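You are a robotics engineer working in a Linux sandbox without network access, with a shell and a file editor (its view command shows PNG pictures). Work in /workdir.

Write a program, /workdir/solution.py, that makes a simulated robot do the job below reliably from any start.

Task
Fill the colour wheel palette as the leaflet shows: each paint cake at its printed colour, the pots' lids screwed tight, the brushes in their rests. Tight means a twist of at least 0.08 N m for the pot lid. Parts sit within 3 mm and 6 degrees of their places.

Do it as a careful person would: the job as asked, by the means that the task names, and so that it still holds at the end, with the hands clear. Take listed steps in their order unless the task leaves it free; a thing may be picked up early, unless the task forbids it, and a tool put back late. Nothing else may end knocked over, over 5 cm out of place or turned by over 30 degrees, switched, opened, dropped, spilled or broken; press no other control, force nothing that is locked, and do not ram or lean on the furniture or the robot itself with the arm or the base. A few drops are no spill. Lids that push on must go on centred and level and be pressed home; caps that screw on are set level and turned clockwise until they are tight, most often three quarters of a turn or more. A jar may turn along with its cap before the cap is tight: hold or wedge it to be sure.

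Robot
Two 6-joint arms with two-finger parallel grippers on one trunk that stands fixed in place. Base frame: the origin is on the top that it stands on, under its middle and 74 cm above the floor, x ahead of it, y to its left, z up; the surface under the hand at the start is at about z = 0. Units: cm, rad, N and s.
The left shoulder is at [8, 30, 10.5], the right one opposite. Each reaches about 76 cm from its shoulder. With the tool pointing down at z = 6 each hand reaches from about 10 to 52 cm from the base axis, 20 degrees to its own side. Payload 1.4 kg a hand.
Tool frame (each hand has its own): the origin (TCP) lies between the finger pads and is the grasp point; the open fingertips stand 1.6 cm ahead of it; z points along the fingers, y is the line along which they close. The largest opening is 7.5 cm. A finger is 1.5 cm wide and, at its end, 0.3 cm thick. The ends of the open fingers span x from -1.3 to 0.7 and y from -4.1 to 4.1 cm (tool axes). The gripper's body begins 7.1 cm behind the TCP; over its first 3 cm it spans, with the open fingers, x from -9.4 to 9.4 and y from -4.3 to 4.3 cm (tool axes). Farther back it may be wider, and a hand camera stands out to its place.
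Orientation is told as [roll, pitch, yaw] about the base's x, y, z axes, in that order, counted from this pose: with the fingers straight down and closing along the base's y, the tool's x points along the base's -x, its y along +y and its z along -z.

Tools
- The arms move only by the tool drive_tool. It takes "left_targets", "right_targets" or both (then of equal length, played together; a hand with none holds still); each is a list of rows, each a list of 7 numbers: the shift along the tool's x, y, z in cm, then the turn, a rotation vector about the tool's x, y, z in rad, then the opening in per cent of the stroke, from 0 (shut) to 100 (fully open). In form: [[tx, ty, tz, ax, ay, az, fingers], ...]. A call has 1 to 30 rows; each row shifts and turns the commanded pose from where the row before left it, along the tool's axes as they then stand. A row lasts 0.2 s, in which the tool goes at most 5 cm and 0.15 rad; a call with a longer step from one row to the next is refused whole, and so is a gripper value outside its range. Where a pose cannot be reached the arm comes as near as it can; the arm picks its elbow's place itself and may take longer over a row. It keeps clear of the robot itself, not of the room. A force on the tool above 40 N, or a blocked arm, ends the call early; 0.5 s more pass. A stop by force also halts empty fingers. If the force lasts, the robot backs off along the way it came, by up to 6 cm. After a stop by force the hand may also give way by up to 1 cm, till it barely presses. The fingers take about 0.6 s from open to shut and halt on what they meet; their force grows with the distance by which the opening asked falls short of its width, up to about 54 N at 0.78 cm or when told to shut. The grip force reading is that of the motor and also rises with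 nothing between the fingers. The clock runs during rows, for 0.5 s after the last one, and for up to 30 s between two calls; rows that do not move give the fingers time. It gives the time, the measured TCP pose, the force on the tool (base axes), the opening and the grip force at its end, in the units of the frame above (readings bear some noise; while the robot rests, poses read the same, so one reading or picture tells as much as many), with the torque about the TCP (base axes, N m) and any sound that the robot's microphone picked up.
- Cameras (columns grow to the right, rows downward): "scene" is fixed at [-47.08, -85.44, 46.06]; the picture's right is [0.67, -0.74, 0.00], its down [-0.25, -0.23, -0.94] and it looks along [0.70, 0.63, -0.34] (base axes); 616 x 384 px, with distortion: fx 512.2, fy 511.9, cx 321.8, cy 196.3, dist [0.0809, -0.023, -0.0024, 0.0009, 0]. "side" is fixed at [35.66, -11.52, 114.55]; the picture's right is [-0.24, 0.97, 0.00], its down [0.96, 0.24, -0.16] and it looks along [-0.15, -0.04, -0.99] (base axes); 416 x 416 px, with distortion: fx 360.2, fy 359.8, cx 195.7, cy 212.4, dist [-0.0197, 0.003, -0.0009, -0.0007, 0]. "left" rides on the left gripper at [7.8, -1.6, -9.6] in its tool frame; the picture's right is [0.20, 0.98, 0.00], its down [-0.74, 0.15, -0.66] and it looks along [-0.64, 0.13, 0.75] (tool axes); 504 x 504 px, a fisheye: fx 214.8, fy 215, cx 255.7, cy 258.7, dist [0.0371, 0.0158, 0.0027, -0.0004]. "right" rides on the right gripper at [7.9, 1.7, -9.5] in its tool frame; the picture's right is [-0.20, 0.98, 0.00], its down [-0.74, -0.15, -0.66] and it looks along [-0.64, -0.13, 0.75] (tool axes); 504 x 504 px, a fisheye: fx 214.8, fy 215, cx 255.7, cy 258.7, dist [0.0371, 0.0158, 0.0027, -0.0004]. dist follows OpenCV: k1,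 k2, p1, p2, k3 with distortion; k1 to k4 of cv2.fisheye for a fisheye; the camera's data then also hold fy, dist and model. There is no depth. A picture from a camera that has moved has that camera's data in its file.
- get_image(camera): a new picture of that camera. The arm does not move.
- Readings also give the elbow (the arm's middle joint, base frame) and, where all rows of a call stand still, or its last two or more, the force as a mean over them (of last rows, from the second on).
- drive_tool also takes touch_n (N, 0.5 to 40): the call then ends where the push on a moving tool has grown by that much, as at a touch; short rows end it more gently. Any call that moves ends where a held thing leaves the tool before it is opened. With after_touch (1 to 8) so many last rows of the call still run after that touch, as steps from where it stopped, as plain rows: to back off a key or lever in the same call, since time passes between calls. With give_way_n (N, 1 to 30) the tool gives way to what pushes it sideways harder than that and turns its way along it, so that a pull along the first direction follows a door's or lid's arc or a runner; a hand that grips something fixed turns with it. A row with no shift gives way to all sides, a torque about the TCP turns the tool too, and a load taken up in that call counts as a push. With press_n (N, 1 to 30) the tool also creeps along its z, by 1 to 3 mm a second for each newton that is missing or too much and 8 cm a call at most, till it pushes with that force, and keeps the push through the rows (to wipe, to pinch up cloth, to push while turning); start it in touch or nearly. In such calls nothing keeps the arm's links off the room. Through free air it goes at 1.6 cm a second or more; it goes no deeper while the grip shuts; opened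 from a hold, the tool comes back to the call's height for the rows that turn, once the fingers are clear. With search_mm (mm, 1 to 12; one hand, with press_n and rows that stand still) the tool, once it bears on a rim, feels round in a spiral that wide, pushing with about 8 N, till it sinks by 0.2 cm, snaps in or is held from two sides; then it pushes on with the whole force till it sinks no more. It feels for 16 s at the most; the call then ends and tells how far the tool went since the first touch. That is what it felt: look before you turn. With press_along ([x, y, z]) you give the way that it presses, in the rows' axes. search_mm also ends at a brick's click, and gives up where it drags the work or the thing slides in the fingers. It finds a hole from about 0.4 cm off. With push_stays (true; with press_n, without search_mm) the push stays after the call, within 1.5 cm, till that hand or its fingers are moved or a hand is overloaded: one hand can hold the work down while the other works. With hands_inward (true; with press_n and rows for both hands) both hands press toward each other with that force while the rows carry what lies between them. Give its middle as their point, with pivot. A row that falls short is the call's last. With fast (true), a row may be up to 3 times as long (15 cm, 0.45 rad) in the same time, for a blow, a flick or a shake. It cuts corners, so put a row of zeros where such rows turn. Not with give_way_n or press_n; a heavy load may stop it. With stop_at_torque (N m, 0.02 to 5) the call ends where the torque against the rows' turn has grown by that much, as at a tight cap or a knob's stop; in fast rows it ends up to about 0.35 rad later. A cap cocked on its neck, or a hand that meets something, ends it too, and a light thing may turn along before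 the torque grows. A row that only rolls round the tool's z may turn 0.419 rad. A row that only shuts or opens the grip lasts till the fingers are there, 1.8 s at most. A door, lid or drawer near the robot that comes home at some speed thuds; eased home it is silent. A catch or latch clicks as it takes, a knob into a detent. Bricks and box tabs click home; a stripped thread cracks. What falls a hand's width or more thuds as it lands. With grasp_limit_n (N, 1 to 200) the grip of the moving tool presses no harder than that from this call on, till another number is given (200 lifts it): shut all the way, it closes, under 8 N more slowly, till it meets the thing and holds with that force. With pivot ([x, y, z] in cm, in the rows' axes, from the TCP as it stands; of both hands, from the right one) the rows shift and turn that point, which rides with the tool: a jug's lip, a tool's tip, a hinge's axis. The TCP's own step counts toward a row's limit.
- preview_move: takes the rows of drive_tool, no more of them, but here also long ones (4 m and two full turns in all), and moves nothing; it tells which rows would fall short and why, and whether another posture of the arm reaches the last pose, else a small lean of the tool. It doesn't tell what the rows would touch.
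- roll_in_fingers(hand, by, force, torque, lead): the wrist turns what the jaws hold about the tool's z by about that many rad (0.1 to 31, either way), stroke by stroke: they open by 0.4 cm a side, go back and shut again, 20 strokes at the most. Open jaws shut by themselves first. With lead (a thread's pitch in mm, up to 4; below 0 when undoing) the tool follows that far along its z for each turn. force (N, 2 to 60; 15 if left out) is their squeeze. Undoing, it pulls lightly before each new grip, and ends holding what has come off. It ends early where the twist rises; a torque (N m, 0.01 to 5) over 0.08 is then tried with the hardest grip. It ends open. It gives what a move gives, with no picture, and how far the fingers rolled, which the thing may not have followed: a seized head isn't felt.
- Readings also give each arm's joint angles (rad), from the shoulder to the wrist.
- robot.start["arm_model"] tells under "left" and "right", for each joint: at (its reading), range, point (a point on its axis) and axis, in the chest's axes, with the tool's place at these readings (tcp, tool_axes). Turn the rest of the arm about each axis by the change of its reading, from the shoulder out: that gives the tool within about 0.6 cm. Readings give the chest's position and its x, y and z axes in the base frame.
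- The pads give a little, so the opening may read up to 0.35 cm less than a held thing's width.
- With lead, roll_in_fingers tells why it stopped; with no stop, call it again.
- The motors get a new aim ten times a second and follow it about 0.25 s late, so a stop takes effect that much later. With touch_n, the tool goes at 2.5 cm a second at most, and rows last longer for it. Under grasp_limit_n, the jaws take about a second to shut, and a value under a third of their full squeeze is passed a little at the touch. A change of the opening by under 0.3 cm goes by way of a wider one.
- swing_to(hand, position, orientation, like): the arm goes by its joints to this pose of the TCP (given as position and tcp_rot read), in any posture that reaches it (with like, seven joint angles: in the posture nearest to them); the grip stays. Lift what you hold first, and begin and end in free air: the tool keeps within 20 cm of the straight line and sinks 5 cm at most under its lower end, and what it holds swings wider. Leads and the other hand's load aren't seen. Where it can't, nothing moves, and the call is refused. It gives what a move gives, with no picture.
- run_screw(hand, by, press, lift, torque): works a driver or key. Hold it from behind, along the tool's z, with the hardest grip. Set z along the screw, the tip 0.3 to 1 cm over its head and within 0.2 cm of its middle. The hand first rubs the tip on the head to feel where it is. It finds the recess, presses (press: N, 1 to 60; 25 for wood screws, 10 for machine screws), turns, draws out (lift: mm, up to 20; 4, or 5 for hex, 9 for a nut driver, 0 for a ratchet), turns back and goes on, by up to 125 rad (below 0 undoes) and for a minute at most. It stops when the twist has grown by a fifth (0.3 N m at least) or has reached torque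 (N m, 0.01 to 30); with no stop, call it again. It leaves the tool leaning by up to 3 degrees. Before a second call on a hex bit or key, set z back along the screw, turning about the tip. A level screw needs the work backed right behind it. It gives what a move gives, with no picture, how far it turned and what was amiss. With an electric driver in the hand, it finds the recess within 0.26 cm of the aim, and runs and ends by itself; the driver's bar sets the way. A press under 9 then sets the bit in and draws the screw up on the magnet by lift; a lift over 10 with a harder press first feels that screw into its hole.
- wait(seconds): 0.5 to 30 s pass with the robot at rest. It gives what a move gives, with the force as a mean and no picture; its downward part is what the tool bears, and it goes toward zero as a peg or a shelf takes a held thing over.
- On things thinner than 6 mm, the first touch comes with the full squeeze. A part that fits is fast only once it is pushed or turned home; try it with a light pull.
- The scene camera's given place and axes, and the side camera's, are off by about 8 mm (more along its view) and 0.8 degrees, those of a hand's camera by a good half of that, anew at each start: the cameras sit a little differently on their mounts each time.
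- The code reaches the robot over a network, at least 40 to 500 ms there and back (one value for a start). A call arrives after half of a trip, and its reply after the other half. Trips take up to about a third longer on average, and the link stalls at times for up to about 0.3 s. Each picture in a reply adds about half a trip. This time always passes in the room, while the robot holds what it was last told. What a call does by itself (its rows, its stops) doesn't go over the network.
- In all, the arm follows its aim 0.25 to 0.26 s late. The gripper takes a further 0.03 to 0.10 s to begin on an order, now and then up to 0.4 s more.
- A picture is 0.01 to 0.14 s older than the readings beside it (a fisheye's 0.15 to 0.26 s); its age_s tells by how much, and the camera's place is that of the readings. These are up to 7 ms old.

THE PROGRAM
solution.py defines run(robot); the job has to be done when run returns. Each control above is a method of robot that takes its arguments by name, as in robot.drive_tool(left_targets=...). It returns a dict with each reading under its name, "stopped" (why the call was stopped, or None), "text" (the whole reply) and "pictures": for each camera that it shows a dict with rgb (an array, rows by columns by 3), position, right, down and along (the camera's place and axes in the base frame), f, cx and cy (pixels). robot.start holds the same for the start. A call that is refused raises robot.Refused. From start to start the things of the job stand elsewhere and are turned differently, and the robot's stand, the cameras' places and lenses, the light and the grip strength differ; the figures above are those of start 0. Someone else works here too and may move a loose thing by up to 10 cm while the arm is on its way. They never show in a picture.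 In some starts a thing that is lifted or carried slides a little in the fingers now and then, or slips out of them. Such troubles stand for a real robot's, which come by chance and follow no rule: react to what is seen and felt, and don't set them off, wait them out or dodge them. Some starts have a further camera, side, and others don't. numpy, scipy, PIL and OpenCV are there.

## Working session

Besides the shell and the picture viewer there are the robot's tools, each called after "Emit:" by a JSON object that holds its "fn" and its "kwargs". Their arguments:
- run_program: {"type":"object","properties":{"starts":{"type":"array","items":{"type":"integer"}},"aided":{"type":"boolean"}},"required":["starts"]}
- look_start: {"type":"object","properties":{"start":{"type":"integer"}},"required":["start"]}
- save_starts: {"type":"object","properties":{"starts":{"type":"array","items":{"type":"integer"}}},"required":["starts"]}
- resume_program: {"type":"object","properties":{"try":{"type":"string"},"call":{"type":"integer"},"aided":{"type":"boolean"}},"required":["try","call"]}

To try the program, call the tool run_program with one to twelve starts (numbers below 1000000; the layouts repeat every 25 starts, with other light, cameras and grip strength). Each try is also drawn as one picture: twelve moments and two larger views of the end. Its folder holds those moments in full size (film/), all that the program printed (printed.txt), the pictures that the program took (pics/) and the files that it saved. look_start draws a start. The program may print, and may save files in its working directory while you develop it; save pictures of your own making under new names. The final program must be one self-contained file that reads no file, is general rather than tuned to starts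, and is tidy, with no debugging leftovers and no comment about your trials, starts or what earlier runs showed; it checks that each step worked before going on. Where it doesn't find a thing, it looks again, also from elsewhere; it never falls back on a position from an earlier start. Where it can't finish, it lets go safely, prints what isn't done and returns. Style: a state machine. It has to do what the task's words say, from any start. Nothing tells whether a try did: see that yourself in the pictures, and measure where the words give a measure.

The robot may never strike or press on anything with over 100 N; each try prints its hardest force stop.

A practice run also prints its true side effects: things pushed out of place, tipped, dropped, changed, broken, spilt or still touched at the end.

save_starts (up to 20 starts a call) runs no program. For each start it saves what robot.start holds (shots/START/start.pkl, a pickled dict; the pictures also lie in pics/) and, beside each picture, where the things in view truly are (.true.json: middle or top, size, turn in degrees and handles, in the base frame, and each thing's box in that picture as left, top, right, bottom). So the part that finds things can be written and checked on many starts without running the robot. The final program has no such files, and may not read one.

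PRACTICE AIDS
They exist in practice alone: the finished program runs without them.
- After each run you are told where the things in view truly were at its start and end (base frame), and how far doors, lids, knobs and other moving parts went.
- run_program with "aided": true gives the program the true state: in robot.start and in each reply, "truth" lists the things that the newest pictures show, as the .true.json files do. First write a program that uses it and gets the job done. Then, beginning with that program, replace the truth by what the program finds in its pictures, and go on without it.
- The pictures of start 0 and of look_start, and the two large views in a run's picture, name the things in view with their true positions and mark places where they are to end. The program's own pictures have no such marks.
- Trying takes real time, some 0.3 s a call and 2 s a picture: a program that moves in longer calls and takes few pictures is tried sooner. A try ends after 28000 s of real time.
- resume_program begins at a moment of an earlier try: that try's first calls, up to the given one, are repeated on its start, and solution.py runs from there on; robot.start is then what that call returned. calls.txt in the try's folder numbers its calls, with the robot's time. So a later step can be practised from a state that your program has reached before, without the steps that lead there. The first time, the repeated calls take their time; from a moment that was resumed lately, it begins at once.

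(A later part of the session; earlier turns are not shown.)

Emit:
{"fn": "run_program", "kwargs": {"starts": [302,352,340,306,312,316,303,305,307,309,311,320], "aided": true}}

```text
start 302: the program ran to its end; ended at 1380 s after 739 calls; force stops 0; side effects: none; picture: runs/022_start302/film.png
truly, at the start (base frame, cm): colour wheel palette middle [34.4, -18.4, 1.3], turned -43.0 degrees; yellow paint cake middle [19.6, 10.8, 0.9], turned -26.0 degrees; orange paint cake middle [15.9, -4.0, 0.9], turned -48.0 degrees; red paint cake middle [43.6, -42.9, 0.9], turned 143.0 degrees; pink paint cake middle [2.5, 16.5, 0.9], turned -139.0 degrees; purple paint cake middle [-10.8, 1.7, 0.9], turned 10.0 degrees; blue paint cake middle [6.9, -7.0, 0.9], turned 42.0 degrees; teal paint cake middle [39.0, -48.5, 0.9], turned -141.0 degrees; green paint cake middle [49.8, -59.4, 0.9], turned -120.0 degrees; white paint cake middle [19.8, 1.5, 0.9], turned -49.0 degrees; black paint cake middle [10.1, 14.5, 0.9], turned 28.0 degrees; brown paint cake middle [8.8, 2.9, 0.9], turned -63.0 degrees; grey paint cake middle [10.4, -12.6, 0.9], turned 164.0 degrees; mixing dish middle [-2.7, -14.8, 1.0], turned 177.0 degrees; water pot middle [50.7, -37.1, 2.5], turned -10.0 degrees; water pot middle [53.1, -47.9, 2.5], turned -59.0 degrees
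truly, at the end (base frame, cm): colour wheel palette middle [34.4, -18.4, 1.3], turned -43.0 degrees; yellow paint cake middle [37.0, -8.1, 2.1], turned -110.0 degrees; orange paint cake middle [39.5, -13.1, 2.1], turned -108.0 degrees; red paint cake middle [37.4, -18.3, 2.1], turned -157.0 degrees; pink paint cake middle [32.4, -20.6, 2.1], turned 148.0 degrees; purple paint cake middle [27.3, -18.7, 2.1], turned 142.0 degrees; blue paint cake middle [25.0, -13.6, 2.1], turned 92.0 degrees; teal paint cake middle [26.9, -8.6, 2.1], turned -70.0 degrees; green paint cake middle [31.9, -6.1, 2.1], turned -71.0 degrees; white paint cake middle [31.7, -1.0, 2.1], turned -107.0 degrees; black paint cake middle [44.6, -12.9, 2.1], turned -85.0 degrees; brown paint cake middle [32.6, -25.8, 2.1], turned -88.0 degrees; grey paint cake middle [19.7, -13.9, 2.1], turned -178.0 degrees; mixing dish middle [32.2, -13.4, 2.2], turned 83.0 degrees; water pot middle [49.8, -19.0, 3.7], turned 46.0 degrees; water pot middle [44.6, -24.8, 3.7], turned 46.0 degrees
the palette is filled
real 2264 cpu 155 calls 739 pics 146

start 352: the program ran to its end; ended at 1463 s after 751 calls; force stops 0; side effects: none; picture: runs/022_start352/film.png
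truly, at the start (base frame, cm): colour wheel palette middle [34.4, -18.4, 1.3], turned -43.0 degrees; yellow paint cake middle [19.6, 10.8, 0.9], turned -26.0 degrees; orange paint cake middle [15.9, -4.0, 0.9], turned -48.0 degrees; red paint cake middle [43.6, -42.9, 0.9], turned 143.0 degrees; pink paint cake middle [2.5, 16.5, 0.9], turned -139.0 degrees; purple paint cake middle [-10.8, 1.7, 0.9], turned 10.0 degrees; blue paint cake middle [6.9, -7.0, 0.9], turned 42.0 degrees; teal paint cake middle [39.0, -48.5, 0.9], turned -141.0 degrees; green paint cake middle [49.8, -59.4, 0.9], turned -120.0 degrees; white paint cake middle [19.8, 1.5, 0.9], turned -49.0 degrees; black paint cake middle [10.1, 14.5, 0.9], turned 28.0 degrees; brown paint cake middle [8.8, 2.9, 0.9], turned -63.0 degrees; grey paint cake middle [10.4, -12.6, 0.9], turned 164.0 degrees; mixing dish middle [-2.7, -14.8, 1.0], turned 177.0 degrees; water pot middle [50.7, -37.1, 2.5], turned -10.0 degrees; water pot middle [53.1, -47.9, 2.5], turned -59.0 degrees
truly, at the end (base frame, cm): colour wheel palette middle [34.4, -18.4, 1.3], turned -43.0 degrees; yellow paint cake middle [37.1, -8.1, 2.1], turned 7.0 degrees; orange paint cake middle [39.4, -13.1, 2.1], turned -111.0 degrees; red paint cake middle [37.5, -18.2, 2.1], turned -147.0 degrees; pink paint cake middle [32.4, -20.6, 2.1], turned 147.0 degrees; purple paint cake middle [27.3, -18.6, 2.1], turned 122.0 degrees; blue paint cake middle [25.0, -13.6, 2.1], turned 105.0 degrees; teal paint cake middle [26.9, -8.5, 2.1], turned -63.0 degrees; green paint cake middle [31.9, -6.3, 2.1], turned -70.0 degrees; white paint cake middle [31.8, -1.0, 2.1], turned -107.0 degrees; black paint cake middle [44.6, -12.9, 2.1],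 turned -66.0 degrees; brown paint cake middle [32.7, -25.8, 2.1], turned -93.0 degrees; grey paint cake middle [19.8, -14.0, 2.1], turned 164.0 degrees; mixing dish middle [32.2, -13.4, 2.2], turned 46.0 degrees; water pot middle [49.8, -19.0, 3.7], turned 46.0 degrees; water pot middle [44.6, -24.8, 3.7], turned 46.0 degrees
sponge: it is out of reach
sponge: it is no longer where it was seen
the palette is filled
real 2309 cpu 167 calls 751 pics 147

start 340: the program ran to its end; ended at 962 s after 639 calls; force stops 0; side effects: none; picture: runs/022_start340/film.png
truly, at the start (base frame, cm): colour wheel palette middle [28.5, -23.0, 1.3], turned -89.0 degrees; yellow paint cake middle [39.5, 2.2, 0.9], turned -156.0 degrees; orange paint cake middle [21.7, 0.2, 0.9], turned -73.0 degrees; red paint cake middle [6.3, -41.9, 0.9], turned 5.0 degrees; pink paint cake middle [29.5, 13.1, 0.9], turned -34.0 degrees; purple paint cake middle [4.0, 11.3, 0.9], turned 23.0 degrees; blue paint cake middle [16.3, 11.3, 0.9], turned -73.0 degrees; teal paint cake middle [-2.1, -36.4, 0.9], turned 76.0 degrees; green paint cake middle [6.3, -56.8, 0.9], turned 83.0 degrees; white paint cake middle [27.6, -2.0, 0.9], turned -88.0 degrees; black paint cake middle [46.8, 16.7, 0.9], turned -118.0 degrees; brown paint cake middle [23.1, 6.5, 0.9], turned -92.0 degrees; grey paint cake middle [9.8, -8.9, 0.9], turned -39.0 degrees; mixing dish middle [23.3, 20.3, 1.0], turned 91.0 degrees; water pot middle [23.6, -48.8, 2.5], turned 27.0 degrees; water pot middle [16.1, -56.7, 2.5], turned -23.0 degrees
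truly, at the end (base frame, cm): colour wheel palette middle [28.5, -23.0, 1.3], turned -89.0 degrees; yellow paint cake middle [37.8, -18.0, 2.1], turned 96.0 degrees; orange paint cake middle [35.7, -23.0, 2.1], turned -92.0 degrees; red paint cake middle [30.6, -25.2, 2.1], turned 154.0 degrees; pink paint cake middle [25.6, -23.2, 2.1], turned -108.0 degrees; purple paint cake middle [23.4, -18.1, 2.1], turned 10.0 degrees; blue paint cake middle [25.4, -13.0, 2.1], turned -138.0 degrees; teal paint cake middle [30.5, -10.8, 2.1], turned 174.0 degrees; green paint cake middle [35.7, -12.8, 2.1], turned 151.0 degrees; white paint cake middle [39.3, -9.2, 2.1], turned 173.0 degrees; black paint cake middle [39.5, -26.7, 2.1], turned -161.0 degrees; brown paint cake middle [21.9, -26.9, 2.1], turned -90.0 degrees; grey paint cake middle [21.7, -9.3, 2.1], turned -75.0 degrees; mixing dish middle [30.7, -18.0, 2.2], turned 109.0 degrees; water pot middle [38.6, -34.7, 3.7], turned 179.0 degrees; water pot middle [30.8, -34.8, 3.7], turned 90.0 degrees
the palette is filled
real 1838 cpu 85 calls 639 pics 134

start 306: the program ran to its end; ended at 1095 s after 569 calls; force stops 0; side effects: none; picture: runs/022_start306/film.png
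truly, at the start (base frame, cm): colour wheel palette middle [31.7, -24.6, 1.3], turned -91.0 degrees; yellow paint cake middle [45.0, 0.6, 0.9], turned -94.0 degrees; orange paint cake middle [26.5, -1.5, 0.9], turned 53.0 degrees; red paint cake middle [23.7, -49.1, 0.9], turned -155.0 degrees; pink paint cake middle [29.0, 12.1, 0.9], turned -93.0 degrees; purple paint cake middle [22.6, 13.8, 0.9], turned 141.0 degrees; blue paint cake middle [23.0, 5.6, 0.9], turned -81.0 degrees; teal paint cake middle [7.9, -54.1, 0.9], turned -172.0 degrees; green paint cake middle [15.5, -55.4, 0.9], turned -33.0 degrees; white paint cake middle [36.5, -1.6, 0.9], turned 150.0 degrees; black paint cake middle [49.2, 7.3, 0.9], turned -175.0 degrees; brown paint cake middle [37.6, 9.4, 0.9], turned -61.0 degrees; grey paint cake middle [4.8, -13.8, 0.9], turned -58.0 degrees; mixing dish middle [35.6, 17.5, 1.0], turned 4.0 degrees; water pot middle [31.1, -46.0, 2.5], turned -70.0 degrees; water pot middle [27.3, -56.4, 2.5], turned 146.0 degrees
truly, at the end (base frame, cm): colour wheel palette middle [31.7, -24.6, 1.3], turned -91.0 degrees; yellow paint cake middle [41.1, -19.7, 2.1], turned -136.0 degrees; orange paint cake middle [38.9, -24.8, 2.1], turned 23.0 degrees; red paint cake middle [33.8, -26.8, 2.1], turned -105.0 degrees; pink paint cake middle [28.7, -24.6, 2.1], turned -154.0 degrees; purple paint cake middle [26.8, -19.4, 2.1], turned 82.0 degrees; blue paint cake middle [28.9, -14.4, 2.1], turned -132.0 degrees; teal paint cake middle [34.1, -12.3, 2.1], turned -82.0 degrees; green paint cake middle [39.1, -14.6, 2.1], turned 19.0 degrees; white paint cake middle [42.8, -11.0, 2.1], turned 67.0 degrees; black paint cake middle [42.5, -28.5, 2.1],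 turned 155.0 degrees; brown paint cake middle [25.0, -28.3, 2.1], turned -133.0 degrees; grey paint cake middle [25.3, -10.6, 2.1], turned -107.0 degrees; mixing dish middle [34.0, -19.6, 2.2], turned -46.0 degrees; water pot middle [33.7, -36.4, 3.7], turned -1.0 degrees; water pot middle [41.5, -36.5, 3.7], turned -92.0 degrees
the palette is filled
real 1919 cpu 72 calls 569 pics 115

start 312: the program ran to its end; ended at 891 s after 594 calls; force stops 0; side effects: none; picture: runs/022_start312/film.png
truly, at the start (base frame, cm): colour wheel palette middle [29.0, -23.0, 1.3], turned -90.0 degrees; yellow paint cake middle [36.0, 10.7, 0.9], turned -84.0 degrees; orange paint cake middle [25.6, -2.5, 0.9], turned -86.0 degrees; red paint cake middle [6.6, -43.9, 0.9], turned -94.0 degrees; pink paint cake middle [29.9, 5.0, 0.9], turned -102.0 degrees; purple paint cake middle [10.0, 17.2, 0.9], turned -134.0 degrees; blue paint cake middle [14.1, 2.1, 0.9], turned 47.0 degrees; teal paint cake middle [17.1, -59.9, 0.9], turned -174.0 degrees; green paint cake middle [10.8, -50.9, 0.9], turned -92.0 degrees; white paint cake middle [32.6, -1.9, 0.9], turned -71.0 degrees; black paint cake middle [22.5, 14.9, 0.9], turned -94.0 degrees; brown paint cake middle [23.5, 5.3, 0.9], turned -98.0 degrees; grey paint cake middle [8.3, -10.7, 0.9], turned -6.0 degrees; mixing dish middle [45.0, 5.9, 1.0], turned -10.0 degrees; water pot middle [24.3, -45.3, 2.5], turned -73.0 degrees; water pot middle [24.4, -53.0, 2.5], turned -83.0 degrees
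truly, at the end (base frame, cm): colour wheel palette middle [29.0, -23.0, 1.3], turned -90.0 degrees; yellow paint cake middle [38.3, -18.0, 2.1], turned -135.0 degrees; orange paint cake middle [36.3, -23.1, 2.1], turned -128.0 degrees; red paint cake middle [31.2, -25.2, 2.1], turned 37.0 degrees; pink paint cake middle [26.1, -23.1, 2.1], turned -143.0 degrees; purple paint cake middle [24.0, -18.0, 2.1], turned -51.0 degrees; blue paint cake middle [26.1, -12.9, 2.1], turned -15.0 degrees; teal paint cake middle [31.2, -10.8, 2.1], turned -105.0 degrees; green paint cake middle [36.3, -13.0, 2.1], turned -24.0 degrees; white paint cake middle [40.1, -9.2, 2.1], turned -147.0 degrees; black paint cake middle [40.0, -26.9, 2.1], turned -117.0 degrees; brown paint cake middle [22.3, -26.8, 2.1], turned -178.0 degrees; grey paint cake middle [22.4, -9.3, 2.1], turned -41.0 degrees; mixing dish middle [31.1, -18.0, 2.2], turned -44.0 degrees; water pot middle [31.2, -34.8, 3.7], turned -1.0 degrees; water pot middle [39.0, -34.8, 3.7], turned 89.0 degrees
lid: it is no longer where it was seen
the palette is filled
real 1687 cpu 75 calls 594 pics 121

start 316: the program ran to its end; ended at 1041 s after 643 calls; force stops 0; side effects: none; picture: runs/022_start316/film.png
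truly, at the start (base frame, cm): colour wheel palette middle [29.0, -23.6, 1.3], turned -90.0 degrees; yellow paint cake middle [34.5, 4.8, 0.9], turned -107.0 degrees; orange paint cake middle [23.9, -3.0, 0.9], turned -102.0 degrees; red paint cake middle [10.8, -45.5, 0.9], turned 71.0 degrees; pink paint cake middle [32.0, 24.9, 0.9], turned 146.0 degrees; purple paint cake middle [11.5, 21.8, 0.9], turned 3.0 degrees; blue paint cake middle [9.3, 2.5, 0.9], turned -47.0 degrees; teal paint cake middle [2.4, -42.7, 0.9], turned 43.0 degrees; green paint cake middle [3.8, -56.3, 0.9], turned -29.0 degrees; white paint cake middle [32.5, -1.6, 0.9], turned -139.0 degrees; black paint cake middle [27.4, 16.4, 0.9], turned 124.0 degrees; brown paint cake middle [25.0, 2.9, 0.9], turned 175.0 degrees; grey paint cake middle [11.0, -11.0, 0.9], turned -84.0 degrees; mixing dish middle [43.1, 10.0, 1.0], turned -124.0 degrees; water pot middle [26.7, -46.0, 2.5], turned -71.0 degrees; water pot middle [19.6, -68.8, 2.5], turned -105.0 degrees
truly, at the end (base frame, cm): colour wheel palette middle [29.0, -23.6, 1.3], turned -90.0 degrees; yellow paint cake middle [38.3, -18.5, 2.1], turned -179.0 degrees; orange paint cake middle [36.2, -23.7, 2.1], turned -115.0 degrees; red paint cake middle [31.2, -25.8, 2.1], turned -147.0 degrees; pink paint cake middle [26.1, -23.7, 2.1], turned 81.0 degrees; purple paint cake middle [24.0, -18.7, 2.1], turned 61.0 degrees; blue paint cake middle [26.1, -13.6, 2.1], turned -9.0 degrees; teal paint cake middle [31.2, -11.4, 2.1], turned -158.0 degrees; green paint cake middle [36.2, -13.5, 2.1], turned 61.0 degrees; white paint cake middle [39.9, -9.7, 2.1], turned 141.0 degrees; black paint cake middle [40.0, -27.4, 2.1],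 turned 62.0 degrees; brown paint cake middle [22.4, -27.5, 2.1], turned 78.0 degrees; grey paint cake middle [22.2, -9.9, 2.1], turned -37.0 degrees; mixing dish middle [31.2, -18.6, 2.2], turned -179.0 degrees; water pot middle [39.1, -35.4, 3.7], turned 89.0 degrees; water pot middle [31.3, -35.4, 3.7], turned -1.0 degrees
the palette is filled
real 1887 cpu 92 calls 643 pics 131

start 303: the program ran to its end; ended at 927 s after 581 calls; force stops 0; side effects: none; picture: runs/022_start303/film.png
truly, at the start (base frame, cm): colour wheel palette middle [34.0, -23.0, 1.3], turned -90.0 degrees; yellow paint cake middle [47.5, 7.7, 0.9], turned -55.0 degrees; orange paint cake middle [27.7, 0.3, 0.9], turned 29.0 degrees; red paint cake middle [12.3, -40.7, 0.9], turned -58.0 degrees; pink paint cake middle [16.0, 18.3, 0.9], turned -9.0 degrees; purple paint cake middle [10.0, 1.0, 0.9], turned 67.0 degrees; blue paint cake middle [19.8, -0.5, 0.9], turned -150.0 degrees; teal paint cake middle [16.2, -48.9, 0.9], turned -60.0 degrees; green paint cake middle [19.3, -57.5, 0.9], turned 149.0 degrees; white paint cake middle [35.4, 1.5, 0.9], turned 175.0 degrees; black paint cake middle [32.9, 12.7, 0.9], turned -116.0 degrees; brown paint cake middle [25.3, 10.8, 0.9], turned -107.0 degrees; grey paint cake middle [7.6, -7.5, 0.9], turned 23.0 degrees; mixing dish middle [42.7, -1.2, 1.0], turned 94.0 degrees; water pot middle [31.3, -49.8, 2.5], turned 46.0 degrees; water pot middle [40.7, -55.9, 2.5], turned -77.0 degrees
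truly, at the end (base frame, cm): colour wheel palette middle [34.0, -23.0, 1.3], turned -90.0 degrees; yellow paint cake middle [43.4, -18.1, 2.1], turned -94.0 degrees; orange paint cake middle [41.2, -23.1, 2.1], turned -13.0 degrees; red paint cake middle [36.1, -25.2, 2.1], turned -41.0 degrees; pink paint cake middle [31.1, -23.1, 2.1], turned 20.0 degrees; purple paint cake middle [29.0, -18.0, 2.1], turned 137.0 degrees; blue paint cake middle [31.1, -12.9, 2.1], turned 161.0 degrees; teal paint cake middle [36.2, -10.8, 2.1], turned 16.0 degrees; green paint cake middle [41.3, -12.9, 2.1], turned -162.0 degrees; white paint cake middle [45.0, -9.2, 2.1], turned 92.0 degrees; black paint cake middle [44.9, -26.8, 2.1], turned -166.0 degrees; brown paint cake middle [27.3, -26.8, 2.1], turned -167.0 degrees; grey paint cake middle [27.4, -9.2, 2.1], turned 67.0 degrees; mixing dish middle [36.2, -18.0, 2.2], turned 65.0 degrees; water pot middle [44.0, -34.8, 3.7], turned 179.0 degrees; water pot middle [36.2, -34.8, 3.7], turned -1.0 degrees
the palette is filled
real 1677 cpu 80 calls 581 pics 115

start 305: the program ran to its end; ended at 984 s after 629 calls; force stops 0; side effects: none; picture: runs/022_start305/film.png
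truly, at the start (base frame, cm): colour wheel palette middle [35.3, -11.1, 1.3], turned -91.0 degrees; yellow paint cake middle [37.6, 22.4, 0.9], turned 87.0 degrees; orange paint cake middle [28.1, 15.9, 0.9], turned -103.0 degrees; red paint cake middle [14.2, -22.6, 0.9], turned -74.0 degrees; pink paint cake middle [42.3, 40.0, 0.9], turned 112.0 degrees; purple paint cake middle [13.1, 21.8, 0.9], turned -130.0 degrees; blue paint cake middle [14.1, 12.5, 0.9], turned -71.0 degrees; teal paint cake middle [21.8, -43.9, 0.9], turned 86.0 degrees; green paint cake middle [11.7, -48.7, 0.9], turned 68.0 degrees; white paint cake middle [37.6, 10.5, 0.9], turned -56.0 degrees; black paint cake middle [43.2, 30.7, 0.9], turned -99.0 degrees; brown paint cake middle [20.2, 25.0, 0.9], turned -72.0 degrees; grey paint cake middle [15.5, 3.0, 0.9], turned -108.0 degrees; mixing dish middle [48.7, 16.8, 1.0], turned -96.0 degrees; water pot middle [29.9, -33.4, 2.5], turned -52.0 degrees; water pot middle [29.2, -46.5, 2.5], turned 115.0 degrees
truly, at the end (base frame, cm): colour wheel palette middle [35.3, -11.1, 1.3], turned -91.0 degrees; yellow paint cake middle [44.7, -6.3, 2.1], turned 57.0 degrees; orange paint cake middle [42.6, -11.3, 2.1], turned -118.0 degrees; red paint cake middle [37.5, -13.4, 2.1], turned -91.0 degrees; pink paint cake middle [32.4, -11.1, 2.1], turned 49.0 degrees; purple paint cake middle [30.3, -6.1, 2.1], turned 94.0 degrees; blue paint cake middle [32.5, -1.1, 2.1], turned -119.0 degrees; teal paint cake middle [37.6, 1.0, 2.1], turned 94.0 degrees; green paint cake middle [42.7, -1.2, 2.1], turned 68.0 degrees; white paint cake middle [46.5, 2.5, 2.1], turned -80.0 degrees; black paint cake middle [46.2, -15.1, 2.1], turned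 -146.0 degrees; brown paint cake middle [28.7, -14.8, 2.1], turned -42.0 degrees; grey paint cake middle [29.0, 2.8, 2.1], turned -46.0 degrees; mixing dish middle [37.5, -6.2, 2.2], turned -131.0 degrees; water pot middle [37.3, -23.0, 3.7], turned -2.0 degrees; water pot middle [45.1, -23.1, 3.7], turned -92.0 degrees
dish: it is no longer where it was seen
the palette is filled
real 1852 cpu 87 calls 629 pics 130

start 307: the program ran to its end; ended at 937 s after 604 calls; force stops 0; side effects: none; picture: runs/022_start307/film.png
truly, at the start (base frame, cm): colour wheel palette middle [34.0, -18.0, 1.3], turned -90.0 degrees; yellow paint cake middle [39.9, 9.5, 0.9], turned 146.0 degrees; orange paint cake middle [31.1, 3.6, 0.9], turned -58.0 degrees; red paint cake middle [18.5, -42.0, 0.9], turned -99.0 degrees; pink paint cake middle [27.9, 22.1, 0.9], turned -93.0 degrees; purple paint cake middle [5.7, 11.7, 0.9], turned -169.0 degrees; blue paint cake middle [9.1, 4.9, 0.9], turned -67.0 degrees; teal paint cake middle [7.7, -47.4, 0.9], turned 37.0 degrees; green paint cake middle [22.4, -48.6, 0.9], turned 0.0 degrees; white paint cake middle [40.0, 3.2, 0.9], turned -104.0 degrees; black paint cake middle [43.1, 21.6, 0.9], turned -71.0 degrees; brown paint cake middle [18.4, 7.0, 0.9], turned -96.0 degrees; grey paint cake middle [28.6, 10.6, 0.9], turned 144.0 degrees; mixing dish middle [52.2, 11.1, 1.0], turned 47.0 degrees; water pot middle [29.3, -43.2, 2.5], turned 6.0 degrees; water pot middle [36.1, -50.2, 2.5], turned -95.0 degrees
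truly, at the end (base frame, cm): colour wheel palette middle [34.0, -18.0, 1.3], turned -90.0 degrees; yellow paint cake middle [43.3, -13.0, 2.1], turned 80.0 degrees; orange paint cake middle [41.2, -18.1, 2.1], turned -60.0 degrees; red paint cake middle [36.2, -20.1, 2.1], turned 9.0 degrees; pink paint cake middle [31.1, -18.1, 2.1], turned -145.0 degrees; purple paint cake middle [29.1, -13.0, 2.1], turned 86.0 degrees; blue paint cake middle [31.1, -7.9, 2.1], turned -142.0 degrees; teal paint cake middle [36.2, -5.9, 2.1], turned 154.0 degrees; green paint cake middle [41.3, -8.0, 2.1], turned 36.0 degrees; white paint cake middle [44.9, -4.2, 2.1], turned -173.0 degrees; black paint cake middle [44.9, -21.8, 2.1], turned -102.0 degrees; brown paint cake middle [27.4, -21.9, 2.1], turned -161.0 degrees; grey paint cake middle [27.4, -4.2, 2.1], turned 173.0 degrees; mixing dish middle [36.2, -13.0, 2.2], turned 14.0 degrees; water pot middle [44.0, -29.8, 3.7], turned 179.0 degrees; water pot middle [36.3, -29.8, 3.7], turned -90.0 degrees
pot: it is no longer where it was seen
the palette is filled
real 1711 cpu 76 calls 604 pics 123

start 309: the program ran to its end; ended at 1031 s after 676 calls; force stops 0; side effects: none; picture: runs/022_start309/film.png
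truly, at the start (base frame, cm): colour wheel palette middle [30.5, -17.9, 1.3], turned -86.0 degrees; yellow paint cake middle [39.9, 10.4, 0.9], turned -74.0 degrees; orange paint cake middle [32.5, 5.7, 0.9], turned 170.0 degrees; red paint cake middle [24.8, -39.8, 0.9], turned -86.0 degrees; pink paint cake middle [37.8, 27.9, 0.9], turned -27.0 degrees; purple paint cake middle [23.2, 18.5, 0.9], turned -94.0 degrees; blue paint cake middle [14.3, 9.3, 0.9], turned 126.0 degrees; teal paint cake middle [15.3, -45.4, 0.9], turned -76.0 degrees; green paint cake middle [24.7, -56.5, 0.9], turned 46.0 degrees; white paint cake middle [39.0, 4.1, 0.9], turned 46.0 degrees; black paint cake middle [47.6, 8.7, 0.9], turned -27.0 degrees; brown paint cake middle [22.9, 11.5, 0.9], turned -72.0 degrees; grey paint cake middle [11.2, -0.3, 0.9], turned -72.0 degrees; mixing dish middle [59.0, 13.3, 1.0], turned 97.0 degrees; water pot middle [31.0, -42.8, 2.5], turned -171.0 degrees; water pot middle [22.8, -48.6, 2.5], turned -53.0 degrees
truly, at the end (base frame, cm): colour wheel palette middle [30.5, -17.9, 1.3], turned -86.0 degrees; yellow paint cake middle [39.5, -12.2, 2.1], turned -118.0 degrees; orange paint cake middle [37.7, -17.5, 2.1], turned 173.0 degrees; red paint cake middle [32.8, -19.9, 2.1], turned -1.0 degrees; pink paint cake middle [27.6, -18.2, 2.1], turned -71.0 degrees; purple paint cake middle [25.1, -13.2, 2.1], turned -77.0 degrees; blue paint cake middle [26.8, -8.1, 2.1], turned 56.0 degrees; teal paint cake middle [31.7, -5.6, 2.1], turned 27.0 degrees; green paint cake middle [36.9, -7.3, 2.1], turned 84.0 degrees; white paint cake middle [40.4, -3.3, 2.1], turned 17.0 degrees; black paint cake middle [41.7, -20.8, 2.1], turned -55.0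 degrees; brown paint cake middle [24.1, -22.1, 2.1], turned -132.0 degrees; grey paint cake middle [22.8, -4.7, 2.1], turned 123.0 degrees; mixing dish middle [32.2, -12.7, 2.2], turned 47.0 degrees; water pot middle [33.5, -29.5, 3.7], turned -177.0 degrees; water pot middle [41.3, -28.9, 3.7], turned 93.0 degrees
brush: it is no longer in its place
the palette is filled
real 1871 cpu 97 calls 676 pics 141

start 311: the program ran to its end; ended at 3713 s after 1692 calls; force stops 0; side effects: none; picture: runs/022_start311/film.png
truly, at the start (base frame, cm): colour wheel palette middle [37.3, -9.8, 1.3], turned -45.0 degrees; yellow paint cake middle [20.1, 7.9, 0.9], turned -33.0 degrees; orange paint cake middle [18.6, 1.3, 0.9], turned 125.0 degrees; red paint cake middle [28.2, -28.3, 0.9], turned -64.0 degrees; pink paint cake middle [12.4, 20.7, 0.9], turned -19.0 degrees; purple paint cake middle [-0.2, 11.5, 0.9], turned 13.0 degrees; blue paint cake middle [9.5, -10.2, 0.9], turned -37.0 degrees; teal paint cake middle [55.0, -38.6, 0.9], turned -144.0 degrees; green paint cake middle [36.1, -53.1, 0.9], turned -102.0 degrees; white paint cake middle [26.1, 16.6, 0.9], turned -131.0 degrees; black paint cake middle [28.7, 30.7, 0.9], turned -133.0 degrees; brown paint cake middle [13.7, 11.9, 0.9], turned 176.0 degrees; grey paint cake middle [13.8, -15.0, 0.9], turned -39.0 degrees; mixing dish middle [-1.6, -14.5, 1.0], turned 124.0 degrees; water pot middle [49.0, -31.9, 2.5], turned -57.0 degrees; water pot middle [61.6, -34.8, 2.5], turned -23.0 degrees
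truly, at the end (base frame, cm): colour wheel palette middle [37.3, -9.8, 1.3], turned -45.0 degrees; yellow paint cake middle [40.5, 0.4, 2.1], turned -96.0 degrees; orange paint cake middle [42.5, -4.8, 2.1], turned 90.0 degrees; red paint cake middle [40.4, -9.7, 2.1], turned -27.0 degrees; pink paint cake middle [35.3, -11.9, 2.1], turned 62.0 degrees; purple paint cake middle [30.2, -9.8, 2.1], turned 106.0 degrees; blue paint cake middle [28.1, -4.6, 2.1], turned -33.0 degrees; teal paint cake middle [30.3, 0.5, 2.1], turned -106.0 degrees; green paint cake middle [35.4, 2.5, 2.1], turned -52.0 degrees; white paint cake middle [35.4, 7.7, 2.1], turned -148.0 degrees; black paint cake middle [47.7, -4.7, 2.1], turned 161.0 degrees; brown paint cake middle [35.2, -17.1, 2.1], turned 150.0 degrees; grey paint cake middle [22.8, -4.6, 2.1], turned -5.0 degrees; mixing dish middle [35.3, -4.7, 2.2], turned 88.0 degrees; water pot middle [51.8, -11.7, 4.5], turned -113.0 degrees; water pot middle [19.5, 5.0, 2.5], turned 104.0 degrees
sponge: it does not come to rest over its place
brush: it does not sit in its place
lid: it has come off the pot
lid: the fingers did not get hold of it
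lid: the fingers did not get hold of it
lid: it is no longer where it was seen
lid: the fingers did not get hold of it
lid: it is no longer where it was seen
lid: it is no longer where it was seen
lid: the fingers did not get hold of it
lid: it is no longer where it was seen
lid: it is out of reach
lid: it is no longer where it was seen
lid: it is no longer where it was seen
lid: the fingers did not get hold of it
lid: the fingers did not get hold of it
lid: the fingers did not get hold of it
lid: it is no longer where it was seen
pot: it is no longer in its place
pot: it is nowhere to be found
pot: it is nowhere to be found
pot: the fingers did not get hold of it
pot: the fingers did not get hold of it
pot: the fingers did not get hold of it
pot: the fingers did not get hold of it
pot: the fingers did not get hold of it
pot: it is out of reach
not done: pot, lid
real 5554 cpu 1210 calls 1692 pics 402

start 320: the program ran to its end; ended at 1126 s after 723 calls; force stops 0; side effects: none; picture: runs/022_start320/film.png
truly, at the start (base frame, cm): colour wheel palette middle [31.3, -14.5, 1.3], turned 87.0 degrees; yellow paint cake middle [35.4, 17.8, 0.9], turned -34.0 degrees; orange paint cake middle [16.6, 8.6, 0.9], turned -111.0 degrees; red paint cake middle [18.4, -37.0, 0.9], turned 13.0 degrees; pink paint cake middle [34.3, 26.4, 0.9], turned -91.0 degrees; purple paint cake middle [24.2, 30.2, 0.9], turned -97.0 degrees; blue paint cake middle [13.1, 16.4, 0.9], turned -99.0 degrees; teal paint cake middle [19.3, -45.2, 0.9], turned -140.0 degrees; green paint cake middle [10.5, -47.1, 0.9], turned -47.0 degrees; white paint cake middle [30.3, 10.4, 0.9], turned 46.0 degrees; black paint cake middle [22.7, 23.1, 0.9], turned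 120.0 degrees; brown paint cake middle [29.2, 17.6, 0.9], turned -83.0 degrees; grey paint cake middle [22.6, 14.6, 0.9], turned -99.0 degrees; mixing dish middle [44.3, 27.1, 1.0], turned 15.0 degrees; water pot middle [26.8, -36.8, 2.5], turned -74.0 degrees; water pot middle [29.3, -53.0, 2.5], turned 127.0 degrees
truly, at the end (base frame, cm): colour wheel palette middle [31.3, -14.6, 1.3], turned 87.0 degrees; yellow paint cake middle [21.6, -19.1, 2.1], turned -87.0 degrees; orange paint cake middle [24.0, -14.2, 2.1], turned -165.0 degrees; red paint cake middle [29.2, -12.3, 2.1], turned 91.0 degrees; pink paint cake middle [34.2, -14.5, 2.1], turned -177.0 degrees; purple paint cake middle [36.0, -19.7, 2.1], turned 161.0 degrees; blue paint cake middle [33.8, -24.8, 2.1], turned -29.0 degrees; teal paint cake middle [28.5, -26.7, 2.1], turned -16.0 degrees; green paint cake middle [23.5, -24.3, 2.1], turned 59.0 degrees; white paint cake middle [19.6, -27.8, 2.1], turned 60.0 degrees; black paint cake middle [20.5, -10.2, 2.1], turned 36.0 degrees; brown paint cake middle [38.0, -11.1, 2.1], turned -118.0 degrees; grey paint cake middle [37.2, -28.6, 2.1], turned -110.0 degrees; mixing dish middle [28.8, -19.4, 2.2], turned -48.0 degrees; water pot middle [29.7, -2.7, 3.7], turned -4.0 degrees; water pot middle [21.9, -2.3, 3.7], turned 176.0 degrees
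pink: it does not come to rest over its place
the palette is filled
real 1993 cpu 94 calls 723 pics 145
```

```bash
cd /workdir; n=$(grep -n "plan pot" runs/022_start311/trace.txt | head -1 | cut -d: -f1); tail -n +$n runs/022_start311/trace.txt | grep -v "settle\|choose_part\|  load\|  palette" | cut -c1-150 | head -90
```

```text
574 950    plan pot right final True cost 2.8 pitch 20 [ 49.809 -32.056   1.8  ] 
574 950 reach pot right
577 954 grasp pot right
582 964    opening 4.35 [-0.036  0.     0.28   0.    -0.     0.   ]
582 964 carry pot right
584 969 align pot right
595 981 insert pot right
597 985 release pot right
599 989 check pot right
600 989    verdict pot 0.83 0.62 1 None
600 989    plan pot right final True cost 3.3 pitch 30 [ 62.611 -34.929   1.8  ] 
600 989 reach pot right
603 994 grasp pot right
609 1005    opening 4.35 [0.019 0.    0.288 0.    0.    0.   ]
609 1005 carry pot right
611 1010 align pot right
612 1010 rethink pot right
612 1010 carry pot right
614 1014 align pot right
628 1029 insert pot right
631 1035 align pot right
640 1044 insert pot right
642 1048 release pot right
644 1051 check pot right
645 1051    verdict pot 0.85 0.68 1 None
645 1051    plan lid right final True cost 6.2 pitch 20 [ 52.118 -24.823   0.75 ] 
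645 1051 reach lid right
648 1057 grasp lid right
653 1066    opening 4.17 [-0.04   0.     0.235  0.    -0.     0.   ]
653 1066 carry lid right
655 1071 align lid right
658 1073 insert lid right
659 1075 screw lid right
724 1215    !! Setback('it has come off the pot') 
724 1215 recover lid right
725 1217 seek lid right
735 1247    suspect 0.78>0.45 tilt 0 [ 55.271 -15.025   1.807]
741 1261    suspect 0.42>0.31 tilt 169 [48.617 -4.933  1.626]
750 1290    suspect 0.70>0.54 tilt 0 [ 49.5   -13.946   1.974]
756 1303    suspect 0.60>0.38 tilt 179 [47.632 -4.889  2.729]
765 1330    suspect 0.48>0.48 tilt 161 [ 51.387 -13.506   6.578]
774 1356    suspect 0.85>0.51 tilt 52 [ 53.151 -14.039   3.937]
780 1373    suspect 0.43>0.40 tilt 177 [ 47.132 -15.459   6.844]
789 1408    suspect 0.85>0.77 tilt 3 [ 76.057 -32.407   1.501]
789 1408    found lid [ 76.057 -32.407   1.501] tilt 3  []
789 1408    drag lid right -3.3 [-5.657 -5.657  0.   ] [ 0.891 -0.029 -0.454] [ 76.057 -32.407   1.501]
789 1408 reach lid right
792 1424 drag lid right
798 1437    plan lid right final False cost 12.1 pitch 50 [ 70.908 -37.921   1.098] tilt 1>0
798 1437 reach lid right
801 1443 grasp lid right
805 1451    !! Setback('the fingers did not get hold of it') 
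805 1451 recover lid right
806 1453    plan lid right final False cost 12.5 pitch 50 [ 70.624 -38.768   1.151] tilt 1>0
806 1453 reach lid right
809 1457 grasp lid right
815 1468    !! Setback('the fingers did not get hold of it') 
815 1468 recover lid right
816 1470    plan lid right final False cost 13.0 pitch 50 [ 71.511 -37.921   1.219] tilt 3>0
816 1470 reach lid right
820 1480    !! Setback('it is no longer where it was seen') 
820 1480 recover lid right
821 1482 seek lid right
830 1516    suspect 0.82>0.83 tilt 1 [ 75.927 -33.003   1.278]
830 1516    found lid [ 75.927 -33.003   1.278] tilt 1  []
830 1516    drag lid right -3.3 [-7.899 -5.278  0.   ] [ 0.89  -0.036 -0.454] [ 75.927 -33.003   1.278]
830 1516 reach lid right
834 1536 drag lid right
839 1549    plan lid right final False cost 11.3 pitch 45 [ 68.33  -37.962   1.167] tilt 0>0
839 1549 reach lid right
842 1554 grasp lid right
849 1567    !! Setback('the fingers did not get hold of it') 
849 1567 recover lid right
850 1568    plan lid right final False cost 11.5 pitch 50 [ 67.986 -37.142   1.798] tilt 2>0
850 1568 reach lid right
853 1572    !! Setback('it is no longer where it was seen') 
853 1572 recover lid right
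854 1575 seek lid right
863 1609    suspect 0.88>0.86 tilt 2 [ 75.494 -33.079   1.111]
863 1609    found lid [ 75.494 -33.079   1.111] tilt 2  []
863 1609    drag lid right -2.1 [-2.475 -2.475  0.   ] [ 0.89  -0.038 -0.454] [ 75.469 -33.09    0.75 ]
863 1609 reach lid right
867 1630 drag lid right
872 1641    drag lid right 4.7 [-8.777 -3.635  0.   ] [ 0.827 -0.062 -0.559] [ 73.304 -35.19    0.75 ]
872 1641 reach lid right
875 1647    drag lid right -2.3 [-2.475 -2.475  0.   ] [ 0.89  -0.041 -0.454] [ 75.555 -33.382   0.75 ]
875 1647 reach lid right
878 1654 drag lid right
882 1664    drag lid right 4.7 [-8.777 -3.635  0.   ] [ 0.826 -0.071 -0.559] [ 72.991 -35.934   0.75 ]
882 1664 reach lid right
```

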